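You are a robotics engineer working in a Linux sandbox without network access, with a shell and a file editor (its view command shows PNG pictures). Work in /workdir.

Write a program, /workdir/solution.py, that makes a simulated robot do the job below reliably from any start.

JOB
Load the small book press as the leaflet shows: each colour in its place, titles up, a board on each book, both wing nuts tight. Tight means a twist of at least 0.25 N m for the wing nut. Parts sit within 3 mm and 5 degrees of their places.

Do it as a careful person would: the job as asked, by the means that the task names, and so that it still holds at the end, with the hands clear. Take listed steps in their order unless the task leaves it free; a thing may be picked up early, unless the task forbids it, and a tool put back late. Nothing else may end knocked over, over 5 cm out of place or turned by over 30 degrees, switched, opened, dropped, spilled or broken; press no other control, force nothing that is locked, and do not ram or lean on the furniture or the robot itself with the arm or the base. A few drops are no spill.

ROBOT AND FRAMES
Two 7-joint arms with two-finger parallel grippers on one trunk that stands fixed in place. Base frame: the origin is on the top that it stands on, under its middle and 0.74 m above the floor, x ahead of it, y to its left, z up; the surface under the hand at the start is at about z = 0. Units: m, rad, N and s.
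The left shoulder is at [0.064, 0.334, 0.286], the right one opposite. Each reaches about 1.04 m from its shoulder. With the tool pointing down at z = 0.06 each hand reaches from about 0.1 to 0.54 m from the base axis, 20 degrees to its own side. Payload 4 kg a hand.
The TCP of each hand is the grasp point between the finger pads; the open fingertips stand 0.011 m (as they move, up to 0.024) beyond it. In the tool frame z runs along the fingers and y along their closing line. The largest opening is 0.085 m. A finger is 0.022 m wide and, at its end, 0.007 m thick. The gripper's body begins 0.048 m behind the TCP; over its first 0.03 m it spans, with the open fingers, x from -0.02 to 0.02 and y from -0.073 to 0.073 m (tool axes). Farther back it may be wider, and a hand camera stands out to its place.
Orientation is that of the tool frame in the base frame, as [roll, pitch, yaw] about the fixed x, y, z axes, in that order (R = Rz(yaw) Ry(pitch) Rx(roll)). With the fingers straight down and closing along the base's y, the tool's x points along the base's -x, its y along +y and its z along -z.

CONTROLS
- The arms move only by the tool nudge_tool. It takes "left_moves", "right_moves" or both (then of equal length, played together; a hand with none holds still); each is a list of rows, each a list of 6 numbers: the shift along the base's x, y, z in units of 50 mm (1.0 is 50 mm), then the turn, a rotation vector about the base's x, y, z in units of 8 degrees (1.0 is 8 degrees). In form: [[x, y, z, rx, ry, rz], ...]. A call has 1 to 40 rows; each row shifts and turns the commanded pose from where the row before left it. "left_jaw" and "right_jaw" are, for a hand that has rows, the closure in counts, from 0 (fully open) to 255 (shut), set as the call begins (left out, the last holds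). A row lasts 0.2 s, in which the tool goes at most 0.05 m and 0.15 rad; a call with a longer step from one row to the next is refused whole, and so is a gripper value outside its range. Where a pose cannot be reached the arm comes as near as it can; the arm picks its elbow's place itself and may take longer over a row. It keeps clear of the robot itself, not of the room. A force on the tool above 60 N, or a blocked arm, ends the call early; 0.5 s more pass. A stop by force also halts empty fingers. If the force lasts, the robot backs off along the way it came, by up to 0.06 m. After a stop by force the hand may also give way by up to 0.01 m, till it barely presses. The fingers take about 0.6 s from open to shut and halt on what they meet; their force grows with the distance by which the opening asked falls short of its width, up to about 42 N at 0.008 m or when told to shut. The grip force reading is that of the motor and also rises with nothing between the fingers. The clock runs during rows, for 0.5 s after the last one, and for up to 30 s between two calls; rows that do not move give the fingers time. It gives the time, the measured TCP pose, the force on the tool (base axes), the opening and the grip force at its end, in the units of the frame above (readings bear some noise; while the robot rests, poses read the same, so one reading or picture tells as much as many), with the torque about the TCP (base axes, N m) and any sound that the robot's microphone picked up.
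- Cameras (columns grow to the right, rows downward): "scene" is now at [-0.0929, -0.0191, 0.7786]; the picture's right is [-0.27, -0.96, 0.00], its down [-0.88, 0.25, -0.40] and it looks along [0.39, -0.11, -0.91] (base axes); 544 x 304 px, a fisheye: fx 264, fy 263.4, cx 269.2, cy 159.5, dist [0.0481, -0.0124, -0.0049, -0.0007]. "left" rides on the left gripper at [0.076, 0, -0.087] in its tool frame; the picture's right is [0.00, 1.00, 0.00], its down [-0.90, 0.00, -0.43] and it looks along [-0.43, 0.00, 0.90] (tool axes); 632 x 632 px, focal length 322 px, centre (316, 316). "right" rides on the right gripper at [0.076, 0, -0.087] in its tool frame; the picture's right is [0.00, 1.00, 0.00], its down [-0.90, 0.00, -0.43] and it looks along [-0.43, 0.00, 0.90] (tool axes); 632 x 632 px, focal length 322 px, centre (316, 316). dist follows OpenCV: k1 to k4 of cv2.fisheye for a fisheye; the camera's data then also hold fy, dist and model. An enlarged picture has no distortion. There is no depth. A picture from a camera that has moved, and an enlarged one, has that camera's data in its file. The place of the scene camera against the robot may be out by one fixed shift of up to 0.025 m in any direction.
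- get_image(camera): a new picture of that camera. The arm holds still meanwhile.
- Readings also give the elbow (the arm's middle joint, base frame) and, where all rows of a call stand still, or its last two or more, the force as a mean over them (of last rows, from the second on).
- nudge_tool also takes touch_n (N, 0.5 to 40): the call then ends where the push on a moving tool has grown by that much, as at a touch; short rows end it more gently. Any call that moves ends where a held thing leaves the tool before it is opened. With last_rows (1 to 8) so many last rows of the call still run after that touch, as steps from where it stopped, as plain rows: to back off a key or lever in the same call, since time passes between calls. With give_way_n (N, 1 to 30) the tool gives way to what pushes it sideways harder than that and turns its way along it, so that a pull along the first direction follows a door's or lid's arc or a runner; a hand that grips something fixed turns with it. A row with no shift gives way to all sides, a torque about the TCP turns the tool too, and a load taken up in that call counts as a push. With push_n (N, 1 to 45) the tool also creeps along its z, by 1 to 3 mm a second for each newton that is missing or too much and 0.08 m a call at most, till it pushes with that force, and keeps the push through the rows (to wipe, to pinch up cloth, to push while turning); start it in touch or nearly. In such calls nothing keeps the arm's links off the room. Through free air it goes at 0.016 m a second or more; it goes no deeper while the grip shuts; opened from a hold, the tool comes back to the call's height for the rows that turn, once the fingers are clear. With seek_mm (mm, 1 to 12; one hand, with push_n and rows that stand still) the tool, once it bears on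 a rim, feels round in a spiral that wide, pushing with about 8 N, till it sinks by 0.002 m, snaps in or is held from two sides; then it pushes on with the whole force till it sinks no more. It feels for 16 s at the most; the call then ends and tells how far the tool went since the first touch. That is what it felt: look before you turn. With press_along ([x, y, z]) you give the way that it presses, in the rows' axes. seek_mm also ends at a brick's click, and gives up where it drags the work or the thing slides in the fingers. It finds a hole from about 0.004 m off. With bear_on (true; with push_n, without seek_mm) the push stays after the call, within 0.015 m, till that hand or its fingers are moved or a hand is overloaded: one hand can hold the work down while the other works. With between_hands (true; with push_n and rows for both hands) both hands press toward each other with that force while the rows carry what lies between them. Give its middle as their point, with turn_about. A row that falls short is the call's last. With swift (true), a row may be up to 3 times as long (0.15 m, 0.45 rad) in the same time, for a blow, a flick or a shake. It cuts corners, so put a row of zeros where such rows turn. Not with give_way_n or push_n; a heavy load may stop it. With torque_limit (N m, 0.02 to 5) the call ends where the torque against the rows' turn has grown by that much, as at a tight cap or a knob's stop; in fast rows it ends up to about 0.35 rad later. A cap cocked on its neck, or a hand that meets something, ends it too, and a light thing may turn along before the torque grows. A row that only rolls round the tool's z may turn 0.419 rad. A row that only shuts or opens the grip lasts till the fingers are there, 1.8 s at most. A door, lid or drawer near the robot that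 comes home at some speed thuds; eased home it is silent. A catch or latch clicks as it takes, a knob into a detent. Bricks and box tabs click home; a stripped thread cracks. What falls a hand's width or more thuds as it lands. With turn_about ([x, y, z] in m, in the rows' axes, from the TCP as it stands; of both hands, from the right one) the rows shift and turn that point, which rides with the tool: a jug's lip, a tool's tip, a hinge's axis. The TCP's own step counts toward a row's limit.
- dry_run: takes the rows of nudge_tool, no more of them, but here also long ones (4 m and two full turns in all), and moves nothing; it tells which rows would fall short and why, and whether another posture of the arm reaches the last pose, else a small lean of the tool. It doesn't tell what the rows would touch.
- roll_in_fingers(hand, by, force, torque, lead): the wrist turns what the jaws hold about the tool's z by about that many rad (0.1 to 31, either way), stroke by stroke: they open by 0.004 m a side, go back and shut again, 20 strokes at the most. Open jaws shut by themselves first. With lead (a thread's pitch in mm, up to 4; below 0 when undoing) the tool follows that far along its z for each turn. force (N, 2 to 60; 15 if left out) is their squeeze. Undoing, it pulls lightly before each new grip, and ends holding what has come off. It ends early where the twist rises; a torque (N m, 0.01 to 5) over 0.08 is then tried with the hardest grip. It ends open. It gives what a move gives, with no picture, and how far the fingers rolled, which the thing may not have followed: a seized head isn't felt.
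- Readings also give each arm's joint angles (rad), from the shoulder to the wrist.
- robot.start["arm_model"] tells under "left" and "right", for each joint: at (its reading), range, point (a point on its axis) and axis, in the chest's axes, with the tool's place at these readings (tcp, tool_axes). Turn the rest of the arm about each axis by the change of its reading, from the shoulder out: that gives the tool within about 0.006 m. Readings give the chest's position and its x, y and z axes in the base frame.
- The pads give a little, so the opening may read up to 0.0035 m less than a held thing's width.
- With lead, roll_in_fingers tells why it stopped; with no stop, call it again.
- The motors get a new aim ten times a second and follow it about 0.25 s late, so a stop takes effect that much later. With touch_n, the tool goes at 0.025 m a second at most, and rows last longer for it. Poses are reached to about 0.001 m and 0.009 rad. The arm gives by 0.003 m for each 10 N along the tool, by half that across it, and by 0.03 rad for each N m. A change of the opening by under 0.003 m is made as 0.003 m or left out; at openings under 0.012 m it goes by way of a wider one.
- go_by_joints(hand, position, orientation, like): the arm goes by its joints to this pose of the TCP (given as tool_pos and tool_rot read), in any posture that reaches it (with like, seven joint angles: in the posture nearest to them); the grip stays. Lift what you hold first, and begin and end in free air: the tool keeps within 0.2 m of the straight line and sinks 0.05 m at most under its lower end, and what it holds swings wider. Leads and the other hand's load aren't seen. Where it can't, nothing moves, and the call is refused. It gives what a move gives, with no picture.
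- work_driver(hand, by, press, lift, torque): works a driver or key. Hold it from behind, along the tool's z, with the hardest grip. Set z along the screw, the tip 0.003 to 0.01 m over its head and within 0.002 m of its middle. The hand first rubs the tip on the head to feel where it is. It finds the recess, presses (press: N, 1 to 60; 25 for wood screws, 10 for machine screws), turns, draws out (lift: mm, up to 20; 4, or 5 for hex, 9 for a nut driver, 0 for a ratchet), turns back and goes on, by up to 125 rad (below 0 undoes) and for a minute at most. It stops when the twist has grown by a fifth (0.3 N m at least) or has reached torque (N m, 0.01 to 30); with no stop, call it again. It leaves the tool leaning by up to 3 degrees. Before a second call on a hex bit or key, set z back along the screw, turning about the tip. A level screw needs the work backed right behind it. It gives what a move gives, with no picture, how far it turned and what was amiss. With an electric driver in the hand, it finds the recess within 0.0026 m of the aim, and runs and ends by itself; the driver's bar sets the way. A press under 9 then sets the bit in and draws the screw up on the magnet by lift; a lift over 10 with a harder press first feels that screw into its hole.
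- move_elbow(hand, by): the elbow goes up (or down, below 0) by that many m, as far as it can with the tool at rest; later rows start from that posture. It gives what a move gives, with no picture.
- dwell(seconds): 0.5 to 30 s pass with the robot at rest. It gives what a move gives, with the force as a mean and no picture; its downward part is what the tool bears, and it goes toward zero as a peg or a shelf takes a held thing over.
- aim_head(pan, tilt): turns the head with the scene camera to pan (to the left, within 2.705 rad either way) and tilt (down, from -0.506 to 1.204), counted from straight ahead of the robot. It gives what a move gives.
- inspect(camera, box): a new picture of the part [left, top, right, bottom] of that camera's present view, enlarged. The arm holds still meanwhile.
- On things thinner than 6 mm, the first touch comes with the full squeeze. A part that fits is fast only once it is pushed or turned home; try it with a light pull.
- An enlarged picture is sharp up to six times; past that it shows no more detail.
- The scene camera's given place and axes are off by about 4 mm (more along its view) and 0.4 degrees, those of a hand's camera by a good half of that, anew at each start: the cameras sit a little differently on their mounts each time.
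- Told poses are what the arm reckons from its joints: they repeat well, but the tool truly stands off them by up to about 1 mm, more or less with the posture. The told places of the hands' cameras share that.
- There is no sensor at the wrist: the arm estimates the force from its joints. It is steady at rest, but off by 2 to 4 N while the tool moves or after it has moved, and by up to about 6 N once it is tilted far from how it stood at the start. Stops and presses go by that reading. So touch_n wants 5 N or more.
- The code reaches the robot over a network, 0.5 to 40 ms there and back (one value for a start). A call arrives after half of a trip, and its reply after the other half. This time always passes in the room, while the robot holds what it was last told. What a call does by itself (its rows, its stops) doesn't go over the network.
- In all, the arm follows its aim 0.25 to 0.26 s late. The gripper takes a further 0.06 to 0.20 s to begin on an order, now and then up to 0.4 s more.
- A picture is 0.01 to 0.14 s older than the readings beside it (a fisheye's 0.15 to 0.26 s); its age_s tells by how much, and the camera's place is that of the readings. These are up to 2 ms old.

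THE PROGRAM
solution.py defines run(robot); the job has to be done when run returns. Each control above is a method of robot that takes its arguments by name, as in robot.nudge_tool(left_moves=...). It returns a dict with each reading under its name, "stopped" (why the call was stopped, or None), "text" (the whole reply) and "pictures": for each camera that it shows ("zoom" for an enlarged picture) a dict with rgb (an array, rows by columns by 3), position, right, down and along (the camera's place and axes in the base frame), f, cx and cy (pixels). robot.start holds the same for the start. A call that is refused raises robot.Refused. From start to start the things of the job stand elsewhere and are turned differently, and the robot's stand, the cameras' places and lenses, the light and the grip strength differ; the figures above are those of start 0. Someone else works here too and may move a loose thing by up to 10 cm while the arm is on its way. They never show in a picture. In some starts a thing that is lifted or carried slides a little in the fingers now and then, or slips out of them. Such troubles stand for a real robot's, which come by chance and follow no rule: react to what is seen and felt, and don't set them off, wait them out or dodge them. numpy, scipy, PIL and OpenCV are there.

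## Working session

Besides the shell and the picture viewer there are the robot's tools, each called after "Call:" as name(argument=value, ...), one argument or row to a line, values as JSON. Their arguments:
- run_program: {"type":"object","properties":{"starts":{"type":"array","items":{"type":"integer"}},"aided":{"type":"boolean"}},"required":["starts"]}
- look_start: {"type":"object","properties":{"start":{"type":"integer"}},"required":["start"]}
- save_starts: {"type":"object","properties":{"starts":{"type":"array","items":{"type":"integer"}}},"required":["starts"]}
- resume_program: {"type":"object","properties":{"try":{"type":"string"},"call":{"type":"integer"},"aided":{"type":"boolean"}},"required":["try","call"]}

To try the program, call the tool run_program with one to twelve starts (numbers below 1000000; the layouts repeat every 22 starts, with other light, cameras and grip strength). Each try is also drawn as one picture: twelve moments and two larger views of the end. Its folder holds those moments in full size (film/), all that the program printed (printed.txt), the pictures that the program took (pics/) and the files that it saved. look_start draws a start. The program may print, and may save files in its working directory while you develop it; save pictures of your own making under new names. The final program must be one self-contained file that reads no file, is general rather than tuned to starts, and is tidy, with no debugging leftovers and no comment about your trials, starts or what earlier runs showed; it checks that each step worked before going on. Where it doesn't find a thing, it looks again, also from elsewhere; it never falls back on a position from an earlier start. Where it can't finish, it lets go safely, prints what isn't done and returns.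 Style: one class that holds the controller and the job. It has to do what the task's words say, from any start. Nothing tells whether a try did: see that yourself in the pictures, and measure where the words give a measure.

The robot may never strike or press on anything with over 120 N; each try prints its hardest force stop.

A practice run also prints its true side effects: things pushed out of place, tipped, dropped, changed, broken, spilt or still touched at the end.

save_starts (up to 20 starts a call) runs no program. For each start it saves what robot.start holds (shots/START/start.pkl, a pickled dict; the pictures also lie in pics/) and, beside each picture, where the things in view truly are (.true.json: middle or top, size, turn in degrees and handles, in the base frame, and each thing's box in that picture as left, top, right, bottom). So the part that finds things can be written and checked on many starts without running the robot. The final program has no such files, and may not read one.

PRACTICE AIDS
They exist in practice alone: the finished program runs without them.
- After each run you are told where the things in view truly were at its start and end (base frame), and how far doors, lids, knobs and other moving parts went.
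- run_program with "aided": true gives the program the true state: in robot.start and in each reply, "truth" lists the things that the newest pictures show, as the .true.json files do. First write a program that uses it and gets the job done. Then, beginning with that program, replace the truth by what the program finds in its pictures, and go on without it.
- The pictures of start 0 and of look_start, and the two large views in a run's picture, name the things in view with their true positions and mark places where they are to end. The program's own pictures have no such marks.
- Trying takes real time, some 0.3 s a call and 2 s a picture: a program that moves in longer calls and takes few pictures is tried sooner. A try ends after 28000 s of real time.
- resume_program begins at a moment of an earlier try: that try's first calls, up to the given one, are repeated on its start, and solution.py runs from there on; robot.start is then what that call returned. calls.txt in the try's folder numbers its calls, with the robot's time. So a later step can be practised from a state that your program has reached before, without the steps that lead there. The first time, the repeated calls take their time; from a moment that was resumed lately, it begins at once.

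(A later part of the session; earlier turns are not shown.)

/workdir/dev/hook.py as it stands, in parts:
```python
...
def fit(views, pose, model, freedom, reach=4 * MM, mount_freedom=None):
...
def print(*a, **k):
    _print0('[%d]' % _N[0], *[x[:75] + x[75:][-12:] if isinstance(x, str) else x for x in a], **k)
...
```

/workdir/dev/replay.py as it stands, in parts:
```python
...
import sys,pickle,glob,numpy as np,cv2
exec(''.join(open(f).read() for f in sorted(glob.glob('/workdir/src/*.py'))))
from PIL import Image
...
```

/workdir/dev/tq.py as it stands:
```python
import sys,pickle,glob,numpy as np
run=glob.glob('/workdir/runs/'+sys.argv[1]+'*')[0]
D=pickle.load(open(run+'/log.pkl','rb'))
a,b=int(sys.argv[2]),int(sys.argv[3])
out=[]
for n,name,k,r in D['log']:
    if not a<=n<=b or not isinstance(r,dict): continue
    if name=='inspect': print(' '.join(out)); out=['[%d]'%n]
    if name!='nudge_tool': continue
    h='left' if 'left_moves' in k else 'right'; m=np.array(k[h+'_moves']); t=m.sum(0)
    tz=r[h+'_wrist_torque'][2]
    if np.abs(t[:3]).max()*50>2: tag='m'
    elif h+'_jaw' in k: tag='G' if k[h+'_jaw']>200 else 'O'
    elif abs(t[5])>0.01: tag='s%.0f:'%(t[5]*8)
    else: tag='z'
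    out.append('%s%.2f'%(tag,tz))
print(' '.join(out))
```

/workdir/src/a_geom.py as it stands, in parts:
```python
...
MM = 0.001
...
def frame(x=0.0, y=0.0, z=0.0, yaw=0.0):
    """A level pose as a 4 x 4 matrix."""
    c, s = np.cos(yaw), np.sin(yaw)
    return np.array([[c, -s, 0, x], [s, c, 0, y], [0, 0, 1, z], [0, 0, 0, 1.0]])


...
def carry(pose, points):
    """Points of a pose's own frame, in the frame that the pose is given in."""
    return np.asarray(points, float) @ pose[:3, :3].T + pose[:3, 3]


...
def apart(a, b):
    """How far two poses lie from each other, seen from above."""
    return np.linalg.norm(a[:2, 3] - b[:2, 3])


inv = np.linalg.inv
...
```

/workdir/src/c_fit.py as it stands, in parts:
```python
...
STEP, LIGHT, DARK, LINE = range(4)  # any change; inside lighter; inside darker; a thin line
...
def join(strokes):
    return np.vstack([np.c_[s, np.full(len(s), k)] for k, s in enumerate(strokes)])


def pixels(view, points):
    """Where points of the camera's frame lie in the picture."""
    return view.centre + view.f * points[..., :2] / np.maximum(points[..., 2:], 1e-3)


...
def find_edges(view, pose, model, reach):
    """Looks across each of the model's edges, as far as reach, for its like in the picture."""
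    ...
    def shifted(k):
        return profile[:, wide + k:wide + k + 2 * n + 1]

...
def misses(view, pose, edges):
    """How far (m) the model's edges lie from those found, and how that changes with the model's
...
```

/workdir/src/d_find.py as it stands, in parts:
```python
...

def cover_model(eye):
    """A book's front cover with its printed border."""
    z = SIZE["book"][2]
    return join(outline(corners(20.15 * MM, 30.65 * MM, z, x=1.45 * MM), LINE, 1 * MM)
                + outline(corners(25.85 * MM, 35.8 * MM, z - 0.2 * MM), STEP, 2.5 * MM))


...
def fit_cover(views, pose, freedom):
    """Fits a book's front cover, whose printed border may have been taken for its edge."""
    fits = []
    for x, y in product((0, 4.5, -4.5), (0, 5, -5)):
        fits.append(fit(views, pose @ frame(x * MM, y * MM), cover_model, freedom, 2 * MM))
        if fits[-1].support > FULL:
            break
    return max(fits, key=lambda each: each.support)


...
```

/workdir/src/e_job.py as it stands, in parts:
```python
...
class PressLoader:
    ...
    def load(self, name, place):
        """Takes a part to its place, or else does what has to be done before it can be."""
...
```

Call:
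run_program(
  starts=[42,24,44],
)

```text
start 42: the program ran to its end; ended at 1312 s after 742 calls; force stops 0; side effects: none; picture: runs/032_start42/film.png
truly, at the start (base frame, m): small book press middle [0.299, -0.121, 0.066], turned -155.0 degrees; miniature book middle [0.37, 0.17, 0.011], turned -88.0 degrees; pressing board middle [0.266, -0.304, 0.009], turned -95.0 degrees; miniature book middle [0.272, 0.252, 0.011], turned -93.0 degrees; pressing board middle [0.261, -0.385, 0.009], turned -92.0 degrees; miniature book middle [0.272, 0.088, 0.011], turned -89.0 degrees; pressing board middle [0.257, -0.467, 0.009], turned -90.0 degrees; miniature book middle [0.37, 0.088, 0.011], turned -88.0 degrees; pressing board middle [0.363, -0.308, 0.009], turned -95.0 degrees; miniature book middle [0.272, 0.17, 0.011], turned -93.0 degrees; pressing board middle [0.359, -0.39, 0.009], turned -92.0 degrees; miniature book middle [0.37, 0.252, 0.011], turned -89.0 degrees; pressing board middle [0.355, -0.472, 0.009], turned -90.0 degrees; press beam middle [0.442, -0.395, 0.013], turned -93.0 degrees; steel collar middle [0.45, 0.195, 0.009], turned -90.0 degrees; steel collar middle [0.45, 0.145, 0.009], turned -90.0 degrees
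truly, at the end (base frame, m): small book press middle [0.299, -0.121, 0.066], turned -155.0 degrees; miniature book middle [0.337, -0.103, 0.029], turned -155.0 degrees; pressing board middle [0.338, -0.103, 0.063], turned 25.0 degrees; pressing board middle [0.262, -0.139, 0.063], turned 25.0 degrees; miniature book middle [0.338, -0.104, 0.052], turned -155.0 degrees; pressing board middle [0.338, -0.103, 0.04], turned 25.0 degrees; miniature book middle [0.261, -0.139, 0.052], turned -155.0 degrees; pressing board middle [0.261, -0.139, 0.04], turned 25.0 degrees; miniature book middle [0.338, -0.103, 0.075], turned -156.0 degrees; pressing board middle [0.338, -0.104, 0.086], turned 24.0 degrees; miniature book middle [0.261, -0.139, 0.075], turned -155.0 degrees; pressing board middle [0.261, -0.139, 0.086], turned 25.0 degrees; press beam middle [0.3, -0.122, 0.099], turned 25.0 degrees; steel collar middle [0.206, -0.164, 0.113], turned -126.0 degrees; steel collar middle [0.392, -0.079, 0.113], turned -125.0 degrees; wing nut middle [0.392, -0.079, 0.13], turned -130.0 degrees
[43] survey 3s 17 least merit 0.73
[178] Setback: the board is not in the fingers.
[190] hunt board [ 0.38  -0.391] 6s [([0.359, -0.394, 0.004], 0, 1.0)]
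[223] Setback: the board is not where it was seen.
[235] hunt board [ 0.373 -0.471] 6s [([0.326, -0.479, 0.004], 0, 1.0)]
[628]   stopped: in row 8 (left hand): the torque grew by the amount asked; the ced pose is n
[742] The press is loaded and both wing nuts are tight.
Jr5 | Jl15 | blu 0.4,-3.2/0.4/0.87 | Jr243 | g3.2@112 | g4.6@130 | g-0.6@91 | T0.59 | g-0.8@162 | T0.75 | g0.4@52 | T0.46 | Jl742 least confirms [(0.18, 'boa', 223), (0.8, 'nut', 495), (0.82, 'boa', 93), (0.82, 'boa', 173)]
calls 742 cpu 34

start 24: the program ran to its end; ended at 1446 s after 900 calls; force stops 0; side effects: none; picture: runs/032_start24/film.png
truly, at the start (base frame, m): small book press middle [0.334, -0.116, 0.066], turned 149.0 degrees; miniature book middle [0.365, 0.163, 0.011], turned -88.0 degrees; pressing board middle [0.271, -0.335, 0.009], turned -92.0 degrees; miniature book middle [0.267, 0.246, 0.011], turned -93.0 degrees; pressing board middle [0.27, -0.417, 0.009], turned -89.0 degrees; miniature book middle [0.266, 0.082, 0.011], turned -89.0 degrees; pressing board middle [0.27, -0.499, 0.009], turned -87.0 degrees; miniature book middle [0.364, 0.081, 0.011], turned -88.0 degrees; pressing board middle [0.369, -0.336, 0.009], turned -92.0 degrees; miniature book middle [0.267, 0.164, 0.011], turned -93.0 degrees; pressing board middle [0.368, -0.418, 0.009], turned -89.0 degrees; miniature book middle [0.365, 0.245, 0.011], turned -89.0 degrees; pressing board middle [0.368, -0.5, 0.009], turned -87.0 degrees; press beam middle [0.451, -0.418, 0.013], turned -90.0 degrees; steel collar middle [0.445, 0.188, 0.009], turned -90.0 degrees; steel collar middle [0.444, 0.138, 0.009], turned -90.0 degrees
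truly, at the end (base frame, m): small book press middle [0.334, -0.116, 0.066], turned 149.0 degrees; miniature book middle [0.37, -0.139, 0.029], turned 148.0 degrees; pressing board middle [0.299, -0.095, 0.063], turned -31.0 degrees; pressing board middle [0.371, -0.139, 0.04], turned -32.0 degrees; miniature book middle [0.371, -0.138, 0.052], turned 148.0 degrees; pressing board middle [0.371, -0.139, 0.086], turned -32.0 degrees; miniature book middle [0.298, -0.094, 0.052], turned 149.0 degrees; pressing board middle [0.299, -0.095, 0.04], turned -31.0 degrees; miniature book middle [0.371, -0.138, 0.075], turned 148.0 degrees; pressing board middle [0.371, -0.139, 0.063], turned -32.0 degrees; miniature book middle [0.299, -0.095, 0.075], turned 148.0 degrees; pressing board middle [0.299, -0.095, 0.086], turned -31.0 degrees; press beam middle [0.335, -0.116, 0.1], turned -31.0 degrees; steel collar middle [0.248, -0.063, 0.113], turned -122.0 degrees; steel collar middle [0.421, -0.169, 0.113], turned -123.0 degrees; wing nut middle [0.421, -0.17, 0.13], turned -156.0 degrees
[42] survey 3s 17 least merit 0.83
[138] Setback: the left hand did not get to its aim (stopped in row 7 (left hand)asured one).
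[150] hunt green [0.285 0.082] 11s [([0.29, 0.073, 0.004], 1, 0.87)]
[900] The press is loaded and both wing nuts are tight.
Jl14 | blu 0.2,-3.9/0.0/0.82 | boa -1.6,-0.0/0.2/0.90 | boa -1.3,1.1/0.5/0.99 | col -1.8,0.8/0.0/0.91 | Jl526 | g3.3@155 | g2.7@143 | g-0.3@109 | T0.10 | g-0.3@87 | T0.30 | g-0.1@40 | T0.67 | g-0.3@16 | T0.34 | g-0.1@26 | T0.59 | g-0.3@128 | T0.82 | g-0.4@24 | T0.59 | Jr900 least confirms [(0.82, 'boa', 94), (0.82, 'boa', 221), (0.83, 'nut', 471), (0.84, 'boa', 200)]
calls 900 cpu 34

start 44: the program ran to its end; ended at 1449 s after 911 calls; force stops 0; side effects: none; picture: runs/032_start44/film.png
truly, at the start (base frame, m): small book press middle [0.363, -0.128, 0.066], turned -91.0 degrees; miniature book middle [0.37, 0.17, 0.011], turned -88.0 degrees; pressing board middle [0.272, -0.328, 0.009], turned -92.0 degrees; miniature book middle [0.272, 0.252, 0.011], turned -93.0 degrees; pressing board middle [0.272, -0.41, 0.009], turned -89.0 degrees; miniature book middle [0.272, 0.088, 0.011], turned -89.0 degrees; pressing board middle [0.272, -0.492, 0.009], turned -87.0 degrees; miniature book middle [0.37, 0.088, 0.011], turned -88.0 degrees; pressing board middle [0.37, -0.328, 0.009], turned -92.0 degrees; miniature book middle [0.272, 0.17, 0.011], turned -93.0 degrees; pressing board middle [0.37, -0.41, 0.009], turned -89.0 degrees; miniature book middle [0.37, 0.252, 0.011], turned -89.0 degrees; pressing board middle [0.37, -0.492, 0.009], turned -87.0 degrees; press beam middle [0.453, -0.41, 0.013], turned -90.0 degrees; steel collar middle [0.45, 0.195, 0.009], turned -90.0 degrees; steel collar middle [0.45, 0.145, 0.009], turned -90.0 degrees
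truly, at the end (base frame, m): small book press middle [0.363, -0.128, 0.066], turned -91.0 degrees; miniature book middle [0.364, -0.085, 0.029], turned -91.0 degrees; pressing board middle [0.362, -0.17, 0.04], turned -92.0 degrees; miniature book middle [0.363, -0.171, 0.029], turned -91.0 degrees; pressing board middle [0.365, -0.086, 0.086], turned -91.0 degrees; miniature book middle [0.365, -0.085, 0.052], turned -91.0 degrees; pressing board middle [0.363, -0.17, 0.086], turned -91.0 degrees; miniature book middle [0.363, -0.17, 0.052], turned -91.0 degrees; pressing board middle [0.363, -0.17, 0.063], turned -91.0 degrees; miniature book middle [0.364, -0.085, 0.075], turned -91.0 degrees; pressing board middle [0.364, -0.085, 0.04], turned -92.0 degrees; miniature book middle [0.362, -0.169, 0.075], turned -91.0 degrees; pressing board middle [0.364, -0.086, 0.063], turned -92.0 degrees; press beam middle [0.363, -0.129, 0.1], turned 89.0 degrees; steel collar middle [0.361, -0.231, 0.113], turned -113.0 degrees; steel collar middle [0.366, -0.027, 0.113], turned -62.0 degrees
[42] survey 4s 17 least merit 0.81
[173] Setback: the right hand did not get to its aim (stopped in row 6 (right hanasured one).
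[185] hunt board [ 0.388 -0.492] 6s [([0.421, -0.491, 0.017], 19, 0.91)]
[359] Setback: the left hand did not get to its aim (stopped in row 5 (left hand)asured one).
[371] hunt collar [0.45  0.145] 3s [([0.453, 0.145, 0.005], 11, 0.71)]
[911] The press is loaded and both wing nuts are tight.
Jl14 | boa 0.5,-0.7/0.5/0.65 | Jr349 | Jl551 | g3.3@105 | g2.8@86 | g0.1@49 | T0.28 | g0.0@177 | T0.17 | g-0.6@161 | T0.44 | g-0.6@108 | T0.40 | g-0.3@159 | T0.78 | g-0.4@40 | T0.57 | Jr881 | g-0.3@158 | T0.78 least confirms [(0.59, 'col', 385), (0.76, 'col', 382), (0.79, 'nut', 490), (0.82, 'boa', 86)]
calls 911 cpu 33
```

```bash
cd /workdir && python3 - <<'EOF'
import pickle,numpy as np
for run in ['032_start42','032_start24']:
    D=pickle.load(open(f'runs/{run}/log.pkl','rb'))
    print(run,[(f['n'],f['model'][:5],round(f['support'],2)) for f in D['fits'] if 76<f['n']<86])
EOF
python3 dev/tq.py 032_start42 600 742
```

```text
032_start42 [(81, 'press', np.float64(0.83)), (81, 'slab_', np.float64(0.67)), (81, 'cover', np.float64(0.8)), (81, 'cover', np.float64(0.66)), (81, 'cover', np.float64(0.87)), (81, 'cover', np.float64(0.51)), (81, 'cover', np.float64(0.47)), (81, 'cover', np.float64(0.56)), (81, 'cover', np.float64(0.38)), (81, 'cover', np.float64(0.25)), (81, 'cover', np.float64(0.45))]
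032_start24 [(82, 'press', np.float64(0.86)), (82, 'slab_', np.float64(0.65)), (82, 'cover', np.float64(0.79)), (82, 'cover', np.float64(0.66)), (82, 'cover', np.float64(0.82)), (82, 'cover', np.float64(0.45)), (82, 'cover', np.float64(0.32)), (82, 'cover', np.float64(0.55)), (82, 'cover', np.float64(0.36)), (82, 'cover', np.float64(0.27)), (82, 'cover', np.float64(0.46))]
s180:0.04 G-0.05 z-0.05 s-180:0.10 O0.12 s180:0.00 G0.03 z0.03 s-180:-0.05 O0.00 s180:-0.04 G0.04 z0.03 s-180:0.06 O0.08 s180:-0.10 G-0.09 z-0.10 s-180:0.20 O0.06 s180:0.06 G0.08 z0.07 s-180:0.19 O0.01 s180:0.08 G0.12 z0.14 s-180:0.69 O0.05 m0.07 m-0.01
[632] O-0.03 s-78:0.14 m0.12 s-0:0.11 s-0:-0.03 s2:0.04 s-2:0.08 s2:0.08 s-2:0.17 s2:0.08 s-2:0.07 G0.11 s-3:0.22 s-3:0.22 s-3:0.12 s-3:0.18 s-3:0.19 s-3:0.32 s-3:0.36 s-3:0.27 s-3:0.28 s-3:0.25 s-3:0.59 s-2:0.48 s-2:0.50 s-2:0.41 s-3:0.51 s-2:0.54 s-2:0.52 s-2:0.47 s-2:0.72 s-2:0.61 s-2:0.48 s-2:0.63 s-2:0.74 s-2:0.51 s-2:0.75 s-2:0.45 s-3:0.54 s-2:0.39 s-3:0.50 s-2:0.87 z0.85 z0.62 z0.57 O0.11 m-0.02 m0.05
[681] O0.05 s16:-0.03 m-0.01 s-0:0.01 s-0:-0.01 s0:0.02 s-0:-0.07 s-0:-0.04 s2:0.07 s-2:0.19 s2:0.25 s-2:0.10 s2:0.12 s-2:0.14 G0.09 s-3:0.17 s-3:0.13 s-3:0.11 s-3:0.19 s-3:0.17 s-3:0.36 s-3:0.20 s-3:0.43 s-3:0.10 s-3:0.30 s-3:1.01 z0.92 z0.85 z0.92 O0.12 m-0.06 m0.01
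[714] O0.01 s63:-0.05 m0.19 s2:0.07 s-2:-0.01 s2:0.06 s-2:0.09 s2:0.09 s-2:0.04 G0.08 s-3:0.22 s-3:0.27 s-3:0.12 s-3:0.15 s-3:0.25 s-3:0.29 s-3:0.34 s-3:0.25 s-3:0.22 s-3:0.32 s-3:0.86 z0.70 z0.30 z0.56 O0.02 m0.08 m0.00
```

```bash
cd /workdir && python3 - <<'EOF'
import pickle,glob,numpy as np,cv2
from PIL import Image
ims=[]
for run,n in [('032_start42',81),('032_start24',82)]:
    D=pickle.load(open(f'runs/{run}/log.pkl','rb'))
    PN=[e[0] for e in D['log'] if e[1] in('inspect','get_image')]; PF=sorted((f for f in glob.glob(f'runs/{run}/pics/*.png') if '/000_' not in f),key=lambda f:int(f.split('/')[-1].split('_')[0]))
    im0=np.array(Image.open(PF[PN.index(n)]).convert('RGB'))
    F=[f for f in D['fits'] if f['n']==n]
    for x in (F[1],F[2],F[4]):
        lo=F[2]['uv'].min(0).astype(int)-25; 
        im=cv2.resize(im0[lo[1]:lo[1]+250,lo[0]:lo[0]+250],None,fx=2,fy=2,interpolation=cv2.INTER_CUBIC)
        for p,m,w in zip(x['uv'],x['miss'],x['weight']):
            cv2.circle(im,tuple(np.rint((p-lo+0.25)*2).astype(int).tolist()),1,(0,255,0) if w>0 and abs(m)<0.0004 else (255,0,255),-1)
        ims.append(im)
Image.fromarray(np.vstack([np.hstack(ims[:3]),np.hstack(ims[3:])])).save('dev/m.png')
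EOF
```

```text
(no output)
```

View /workdir/dev/m.png

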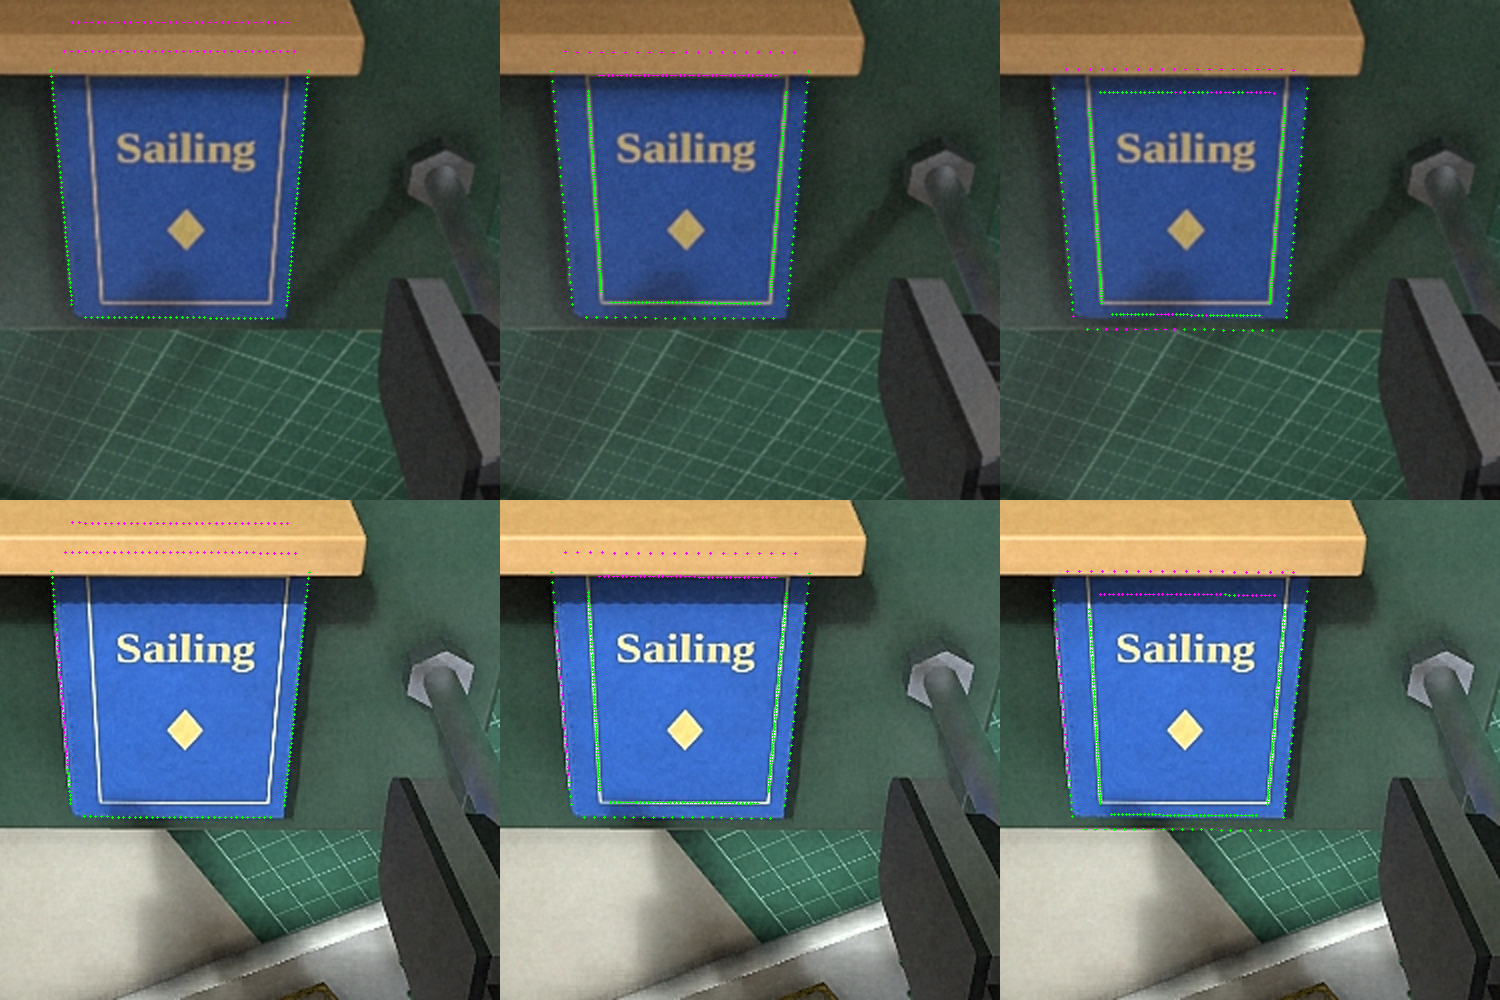

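```bash
cd /workdir && cat > dev/t30.py <<'EOF'
"""cover fits on recorded pictures: best and rival support"""
import sys,pickle,glob,numpy as np
from PIL import Image
from multiprocessing import Pool
src=''.join(open(f).read() for f in sorted(glob.glob('/workdir/src/*.py')))
exec(src)
def one(run):
    D=pickle.load(open(run+'/log.pkl','rb'))
    PN=[e[0] for e in D['log'] if e[1] in('inspect','get_image')]; PF=sorted((f for f in glob.glob(run+'/pics/*.png') if '/000_' not in f),key=lambda f:int(f.split('/')[-1].split('_')[0]))
    out=[]
    for n in sorted({f['n'] for f in D['fits'] if f['model']=='cover_model'}):
        F=[f for f in D['fits'] if f['n']==n and f['model']=='cover_model']
        x=max(F,key=lambda f:f['support'])
        if x['support']<0.6 or n not in PN: continue
        im=np.array(Image.open(PF[PN.index(n)]).convert('RGB')).astype(np.float32)
        v=SimpleNamespace(image=im,camera=x['camera'],f=x['f'],centre=x['centre'],cast=x['cast'],blurred={},clear=np.unpackbits(x['clear'])[:im.shape[0]*im.shape[1]].reshape(im.shape[:2])>0)
        fits=[fit([v],x['pose']@frame(a*MM,b*MM),cover_model,np.array([0.005,0.005,0.001,0.007,0.007,0.1]),2*MM) for a,b in ((0,0),(0,5),(0,-5),(4.5,0),(-4.5,0))]
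        best=max(fits,key=lambda f:f.support)
        rival=max([f.support for f in fits if apart(f.pose,best.pose)>2*MM]+[0])
        out.append((run[-11:],n,x['support'],best.support,rival,apart(best.pose,x['pose'])*1e3))
    return out
runs=[r for p in sys.argv[1:] for r in sorted(glob.glob('/workdir/runs/'+p+'*'))]
with Pool(4) as p: R=sum(p.map(one,runs),[])
A=np.array([r[2:] for r in R])
print(len(R),'best pct',np.percentile(A[:,1],[0,2,10,50]).round(2),'rival pct',np.percentile(A[:,2],[50,90,98,100]).round(2),'margin',np.percentile(A[:,1]-A[:,2],[0,2,10,50]).round(2))
for r in R:
    if r[3]-r[4]<0.1 or r[5]>0.6 or r[3]<0.7: print(r[0],r[1],np.round(r[2:],2))
EOF
nproc; time python3 dev/t30.py 031 032
```

```text
2
259 best pct [0.74 0.86 0.93 1.  ] rival pct [0.83 0.88 0.91 0.95] margin [0.02 0.06 0.1  0.15]
031_start18 69 [1.   1.   0.9  0.01]
031_start18 78 [0.93 0.93 0.84 0.  ]
031_start18 208 [1.   1.   0.91 0.01]
031_start18 230 [1.   1.   0.92 0.02]
031_start19 82 [0.8  0.8  0.73 0.05]
031_start20 38 [0.75 0.74 0.69 0.05]
031_start20 63 [0.99 0.99 0.95 0.01]
031_start20 77 [0.93 0.93 0.85 0.01]
031_start20 84 [0.93 0.93 0.84 0.03]
031_start20 274 [0.93 0.93 0.84 0.06]
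031_start21 34 [0.77 0.76 0.71 0.01]
031_start21 67 [0.82 1.   0.82 6.31]
031_start21 70 [0.87 1.   0.86 5.22]
031_start21 73 [0.78 0.86 0.78 5.9 ]
031_start21 76 [0.78 0.86 0.78 5.66]
031_start21 108 [0.94 0.94 0.87 0.07]
032_start24 82 [0.82 0.86 0.83 5.02]
032_start42 35 [1.   1.   0.94 0.01]
032_start42 51 [1.   1.   0.91 0.01]
032_start42 76 [0.93 0.93 0.85 0.  ]
032_start42 81 [0.87 0.93 0.87 4.54]
032_start42 135 [0.99 0.99 0.93 0.09]
032_start42 160 [1.   1.   0.91 0.  ]
032_start42 303 [0.94 0.94 0.91 0.07]
032_start44 270 [0.94 0.94 0.86 0.01]
real	0m17.536s
user	0m33.230s
sys	0m0.724s
```

```bash
cd /workdir && cp src/c_fit.py old/c_fit_before_ridge.py && python3 - <<'EOF'
import sys
sys.path.insert(0,'dev'); from ed import sub
sub('f','''    bump = (2 * shifted(0) - shifted(-wide) - shifted(wide)).mean(-1) / (shifted(0).mean((1, 2))[:, None] + 20)
    kind = rows[:, 6:7]
    response = np.select([kind == STEP, kind == LIGHT, kind == DARK],
                         [np.sqrt((change ** 2).mean(-1)), change.mean(-1), -change.mean(-1)],
                         bump * np.sign(bump[:, n // 2:n + n // 2 + 1].max(1).mean()
                                        + bump[:, n // 2:n + n // 2 + 1].min(1).mean()))
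''','''    ridge = np.sqrt(np.maximum(((shifted(0) - shifted(-wide)) * (shifted(0) - shifted(wide))).mean(-1), 0)) / light
    kind = rows[:, 6:7]
    response = np.select([kind == STEP, kind == LIGHT, kind == DARK],
                         [np.sqrt((change ** 2).mean(-1)), change.mean(-1), -change.mean(-1)], ridge - 0.04)
''')
sub('f','''    change = (shifted(-lag) - shifted(lag)) / (shifted(0).mean(-1, keepdims=True).mean(1, keepdims=True) + 20)
''','''    light = shifted(0).mean((1, 2))[:, None] + 20
    change = (shifted(-lag) - shifted(lag)) / light[..., None]
''')
EOF
python3 dev/t30.py 031 032
```

```text
259 best pct [0.71 0.79 0.92 1.  ] rival pct [0.77 0.84 0.86 0.86] margin [0.04 0.08 0.15 0.21]
031_start18 78 [0.93 0.79 0.74 0.11]
031_start19 82 [0.8  0.8  0.71 0.03]
031_start20 38 [0.75 0.73 0.66 0.99]
031_start20 77 [0.93 0.79 0.71 0.1 ]
031_start21 34 [0.77 0.71 0.68 1.36]
031_start21 67 [0.82 1.   0.83 6.31]
031_start21 70 [0.87 1.   0.79 5.21]
031_start21 73 [0.78 0.86 0.61 5.9 ]
031_start21 76 [0.78 0.86 0.78 5.64]
032_start24 82 [0.82 0.8  0.69 4.2 ]
032_start42 76 [0.93 0.79 0.74 0.05]
032_start42 81 [0.87 0.81 0.66 3.96]
```

```bash
cd /workdir && cat > dev/t31.py <<'EOF'
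import sys,pickle,glob,numpy as np
from PIL import Image
exec(''.join(open(f).read() for f in sorted(glob.glob('/workdir/src/*.py'))))
rows=[]
for a in sys.argv[1:]:
    run,n=a.split(':'); n=int(n); run='/workdir/runs/'+run
    D=pickle.load(open(run+'/log.pkl','rb'))
    PN=[e[0] for e in D['log'] if e[1] in('inspect','get_image')]; PF=sorted((f for f in glob.glob(run+'/pics/*.png') if '/000_' not in f),key=lambda f:int(f.split('/')[-1].split('_')[0]))
    x=max([f for f in D['fits'] if f['n']==n and f['model']=='cover_model'],key=lambda f:f['support'])
    im=np.array(Image.open(PF[PN.index(n)]).convert('RGB'))
    v=SimpleNamespace(image=im.astype(np.float32),camera=x['camera'],f=x['f'],centre=x['centre'],cast=x['cast'],blurred={},clear=np.unpackbits(x['clear'])[:im.shape[0]*im.shape[1]].reshape(im.shape[:2])>0)
    fits=[fit([v],x['pose']@frame(a*MM,b*MM),cover_model,np.array([0.005,0.005,0.001,0.007,0.007,0.1]),2*MM) for a,b in ((0,0),(0,5),(0,-5),(4.5,0),(-4.5,0))]
    best=max(fits,key=lambda f:f.support); rival=max([f for f in fits if apart(f.pose,best.pose)>2*MM],key=lambda f:f.support)
    ims=[]
    for r in (best,rival):
        o=im.copy(); e=find_edges(v,r.pose,cover_model,0.7*MM); uv=pixels(v,carry(inv(v.camera)@r.pose,e.points))
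        for p,m,w in zip(uv,misses(v,r.pose,e)[0],e.weight): cv2.circle(o,tuple(np.rint(p).astype(int).tolist()),2,(0,255,0) if w>0 and abs(m)<0.0004 else (255,0,255),-1)
        cv2.putText(o,'%.2f'%r.support,(5,30),0,1,(255,255,0),2)
        ims.append(cv2.resize(o,(400,400),interpolation=cv2.INTER_AREA))
    rows.append(np.vstack(ims))
Image.fromarray(np.hstack(rows)).save('/workdir/dev/m.png')
EOF
python3 dev/t31.py 031_start20:38 031_start21:34 031_start21:76 032_start42:76
```

```text
(no output)
```

View /workdir/dev/m.png

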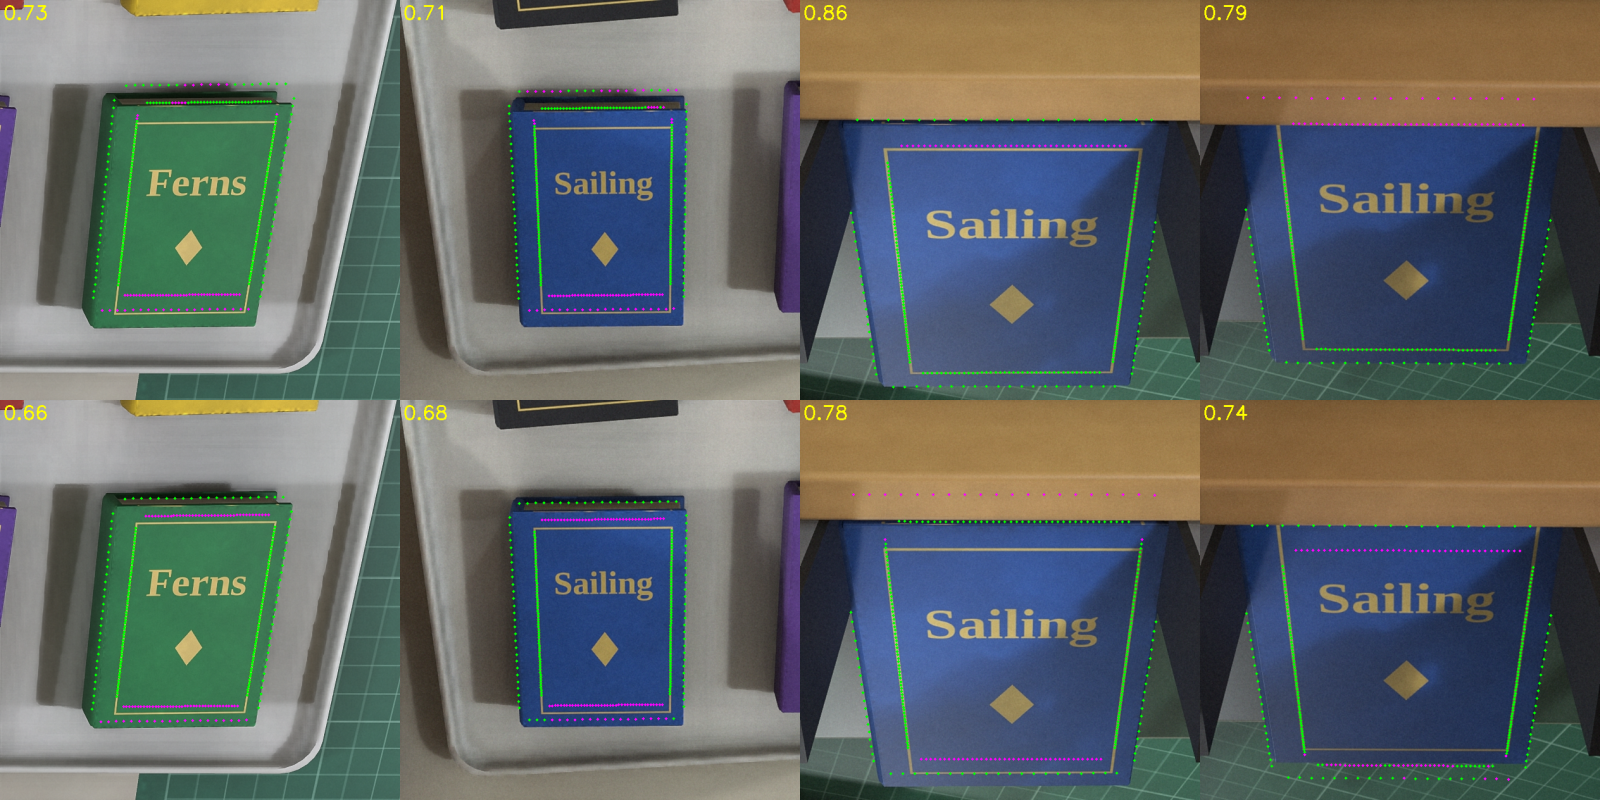

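```bash
cd /workdir && python3 - <<'EOF'
import sys
sys.path.insert(0,'dev'); from ed import sub
sub('d','for x, y in product((0, 4.5, -4.5), (0, 5, -5)):','for x, y in product((0, 4.5, -4.5), (0, 3, -3, 6, -6, 9, -9)):')
s=open('dev/t30.py').read().replace('((0,0),(0,5),(0,-5),(4.5,0),(-4.5,0))','((0,0),(0,3),(0,-3),(0,6),(0,-6),(0,9),(0,-9),(4.5,0),(-4.5,0))'); open('dev/t30.py','w').write(s)
EOF
python3 dev/t30.py 031 032 02[0-5] 01[5-9]
```

```text
1036 best pct [0.5  0.75 0.88 1.  ] rival pct [0.75 0.84 0.86 1.  ] margin [0.   0.03 0.14 0.21]
031_start18 78 [0.93 0.79 0.74 0.11]
031_start19 82 [0.8  0.8  0.73 0.03]
031_start20 38 [0.75 1.   0.77 7.03]
031_start20 77 [0.93 0.79 0.71 0.1 ]
031_start21 34 [0.77 1.   0.75 7.52]
031_start21 67 [0.82 1.   0.83 6.31]
031_start21 70 [0.87 1.   0.79 5.2 ]
031_start21 73 [0.78 0.9  0.69 6.97]
031_start21 76 [0.78 0.86 0.78 5.61]
032_start24 75 [0.93 0.79 0.69 0.19]
032_start24 82 [0.82 0.8  0.71 4.22]
032_start42 76 [0.93 0.79 0.74 0.05]
032_start42 81 [0.87 0.81 0.73 3.93]
032_start44 75 [0.93 0.79 0.69 0.17]
/021_start1 79 [0.93 0.79 0.78 0.12]
/021_start1 202 [0.75 0.76 0.74 4.9 ]
/021_start4 55 [0.82 0.74 0.69 0.02]
/021_start4 79 [0.9  0.72 0.66 5.83]
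/021_start7 81 [0.93 0.8  0.7  0.17]
022_start10 74 [0.93 0.79 0.7  0.18]
022_start10 79 [0.88 0.78 0.69 0.44]
/022_start5 159 [0.85 0.73 0.66 0.16]
/022_start5 179 [0.85 0.99 0.74 4.06]
/022_start5 200 [0.73 1.   0.8  3.87]
/022_start5 289 [1.   0.83 0.77 0.07]
/022_start5 308 [0.93 0.79 0.71 0.01]
/022_start6 79 [0.92 0.77 0.67 0.2 ]
/022_start9 79 [0.93 0.8  0.73 0.07]
024_start11 158 [0.7  0.66 0.61 5.02]
024_start11 161 [0.8  0.78 0.76 4.99]
024_start11 792 [0.79 0.6  0.56 0.06]
024_start11 795 [0.7  0.53 0.49 2.97]
024_start11 832 [0.76 0.75 0.64 1.52]
024_start11 872 [0.78 0.64 0.6  0.16]
024_start11 875 [0.72 0.57 0.54 1.72]
024_start13 74 [0.93 0.78 0.69 0.06]
/024_start5 80 [0.91 0.8  0.77 0.14]
/024_start5 131 [1.   0.83 0.8  0.04]
/024_start5 211 [0.99 0.82 0.78 0.04]
/024_start5 232 [1.   0.85 0.76 0.02]
025_start11 35 [0.83 0.99 0.82 5.13]
025_start11 285 [0.89 0.5  0.48 4.96]
025_start11 307 [0.9  0.83 0.81 0.03]
025_start14 38 [0.66 0.95 0.61 7.22]
025_start14 57 [0.93 0.79 0.69 0.16]
025_start14 64 [0.9  0.77 0.67 0.13]
025_start15 37 [0.73 1.   0.75 6.41]
025_start15 83 [0.82 0.81 0.81 0.03]
025_start15 86 [0.74 0.66 0.62 0.51]
025_start15 91 [0.89 0.77 0.74 3.19]
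025_start15 146 [0.65 0.91 0.58 4.18]
/015_start2 24 [0.7  0.51 0.51 3.33]
/015_start2 51 [0.74 0.74 0.68 0.14]
/015_start2 75 [0.64 0.56 0.51 6.83]
/015_start5 24 [0.7  0.5  0.41 2.67]
/015_start5 51 [0.93 0.84 0.8  5.75]
/015_start5 88 [0.99 0.81 0.8  0.02]
/015_start5 142 [1.   0.83 0.77 0.08]
/015_start8 24 [1.   1.   1.   0.02]
/015_start8 46 [0.93 0.78 0.69 0.01]
/015_start8 50 [0.93 0.8  0.71 0.09]
/016_start8 24 [0.74 0.7  0.55 8.07]
/016_start8 49 [0.93 0.79 0.71 0.03]
/016_start8 90 [0.82 0.74 0.7  3.16]
/016_start8 92 [0.79 0.78 0.73 0.05]
/016_start8 104 [0.78 0.67 0.66 4.87]
/016_start8 106 [0.72 0.67 0.64 5.83]
/017_start8 24 [1.   1.   1.   0.08]
/017_start8 45 [0.86 0.76 0.76 2.97]
/017_start8 104 [1.   1.   1.   0.23]
/017_start8 111 [0.76 0.62 0.61 5.05]
/017_start8 113 [0.78 0.79 0.72 0.41]
/017_start8 144 [1.   1.   1.   0.03]
/019_start8 74 [0.93 0.79 0.73 0.06]
/019_start8 79 [0.91 0.77 0.69 0.13]
```

```bash
cd /workdir && python3 dev/t31.py 021_start1:202 021_start4:79 022_start5:289 024_start5:131 && cp dev/m.png dev/m1.png && python3 dev/t31.py 025_start11:285 025_start11:307 025_start15:83 025_start15:91 && python3 -c "
from PIL import Image;import numpy as np
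Image.fromarray(np.vstack([np.array(Image.open('dev/m1.png')),np.array(Image.open('dev/m.png'))])).save('dev/m.png')"
```

```text
(no output)
```

View /workdir/dev/m.png

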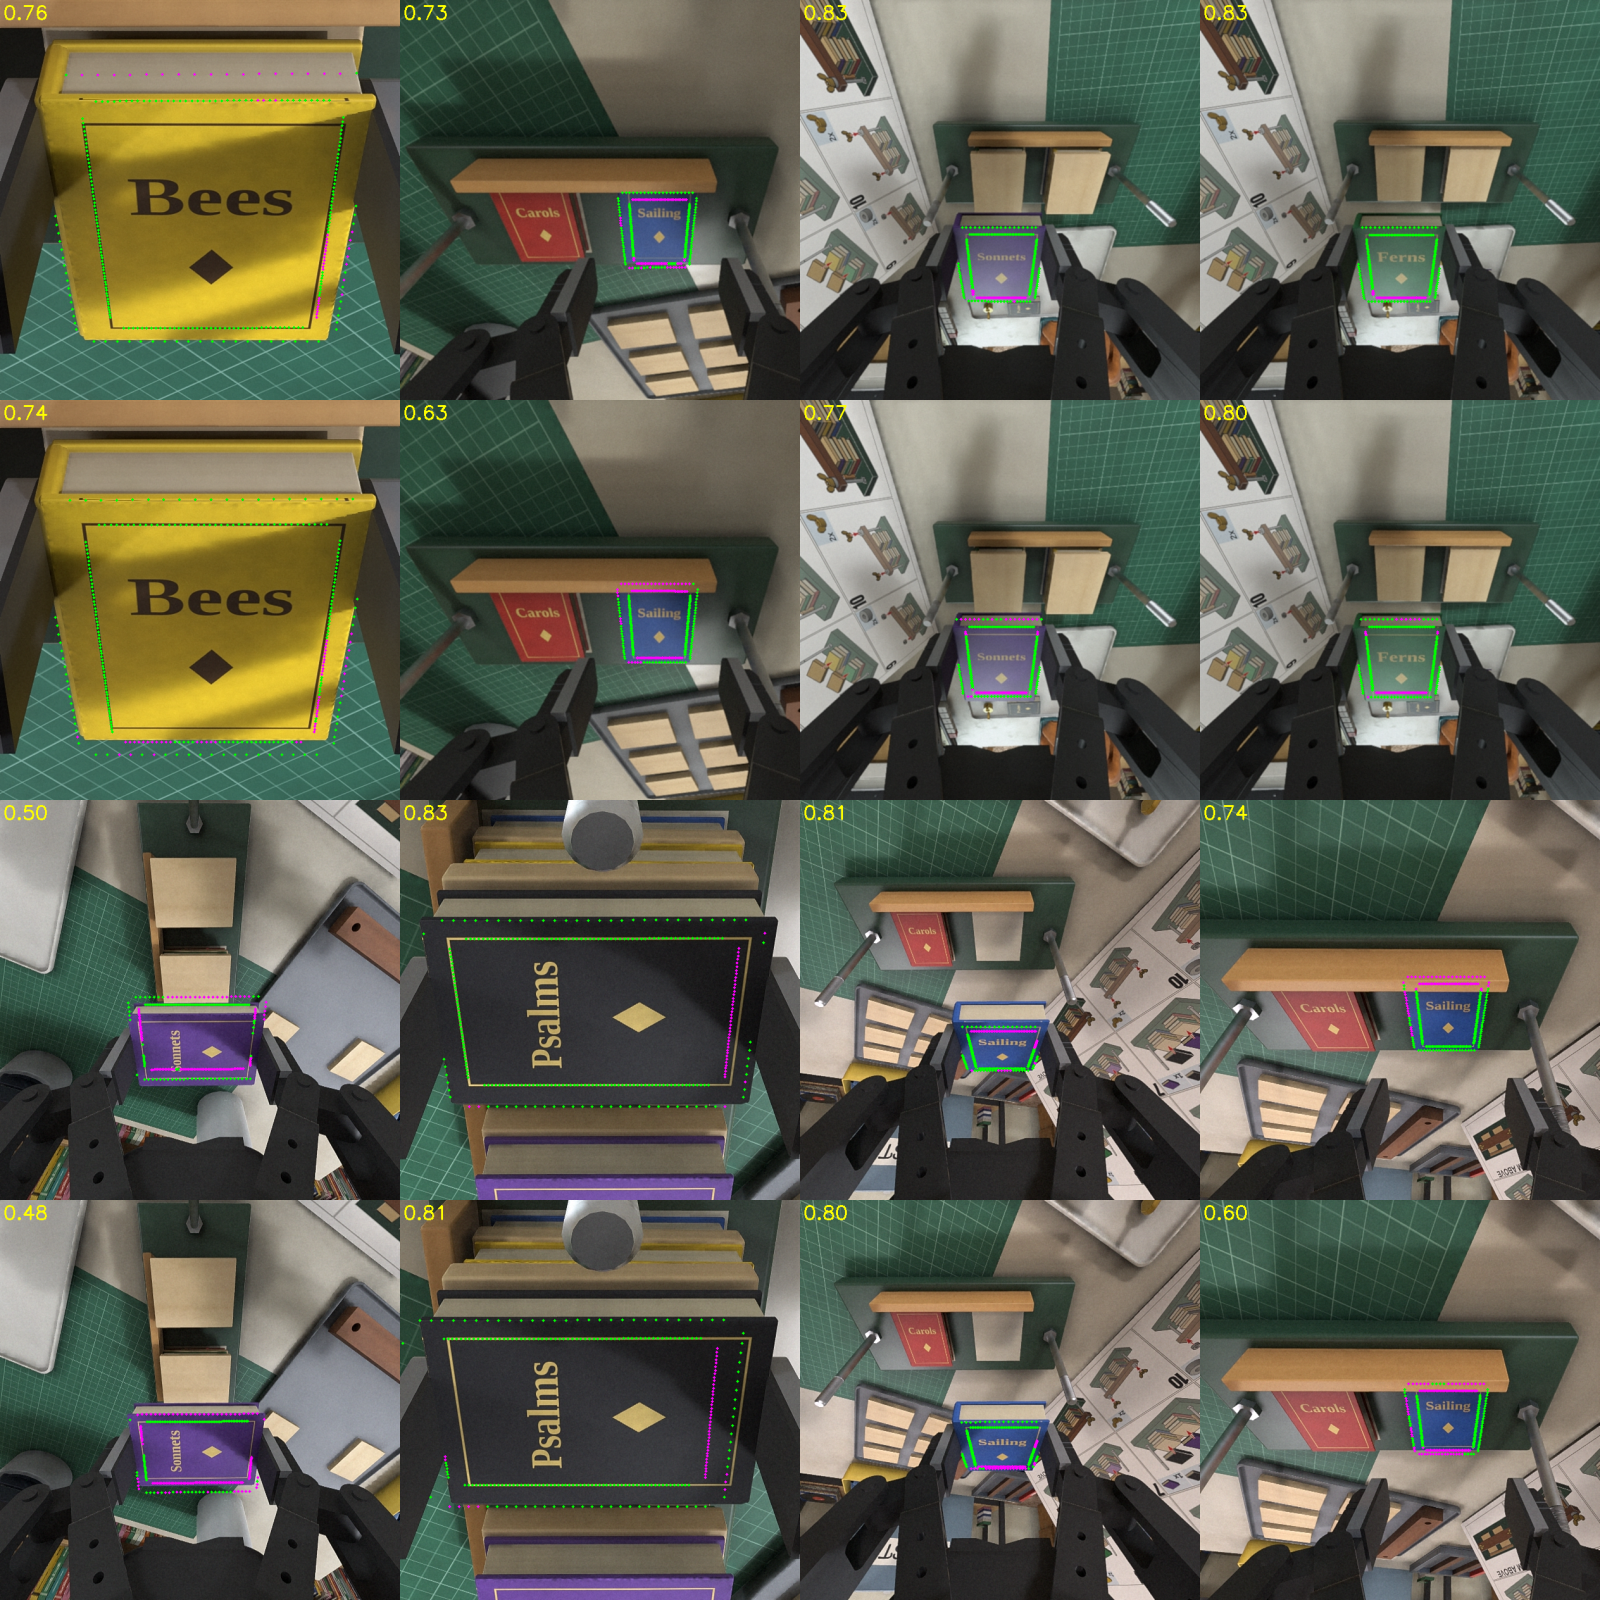

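```bash
cd /workdir && for o in "ridge - 0.015" "ridge"; do sed -i -E "s/-change.mean\(-1\)\], ridge.*\)$/-change.mean(-1)], $o)/" src/c_fit.py; grep -n "ridge" src/c_fit.py | tail -1; python3 dev/t30.py 031 032 02[0-5] 019 > dev/o.txt; head -1 dev/o.txt; wc -l dev/o.txt; grep -E "022_start5 289|024_start5 131|025_start15 83|021_start4 79|032_start42 81" dev/o.txt; done
```

```text
89:                         [np.sqrt((change ** 2).mean(-1)), change.mean(-1), -change.mean(-1)], ridge - 0.015)
899 best pct [0.54 0.79 0.91 1.  ] rival pct [0.77 0.84 0.86 0.88] margin [0.   0.04 0.14 0.2 ]
53 dev/o.txt
032_start42 81 [0.87 0.81 0.73 3.97]
/021_start4 79 [0.9  0.77 0.76 0.38]
/022_start5 289 [1.   0.85 0.78 0.07]
025_start15 83 [0.82 0.81 0.81 0.03]
89:                         [np.sqrt((change ** 2).mean(-1)), change.mean(-1), -change.mean(-1)], ridge)
899 best pct [0.55 0.79 0.91 1.  ] rival pct [0.78 0.85 0.88 0.97] margin [0.   0.03 0.13 0.19]
69 dev/o.txt
032_start42 81 [0.87 0.81 0.78 3.93]
/021_start4 79 [0.9  0.77 0.76 0.34]
025_start15 83 [0.82 0.81 0.81 0.03]
```

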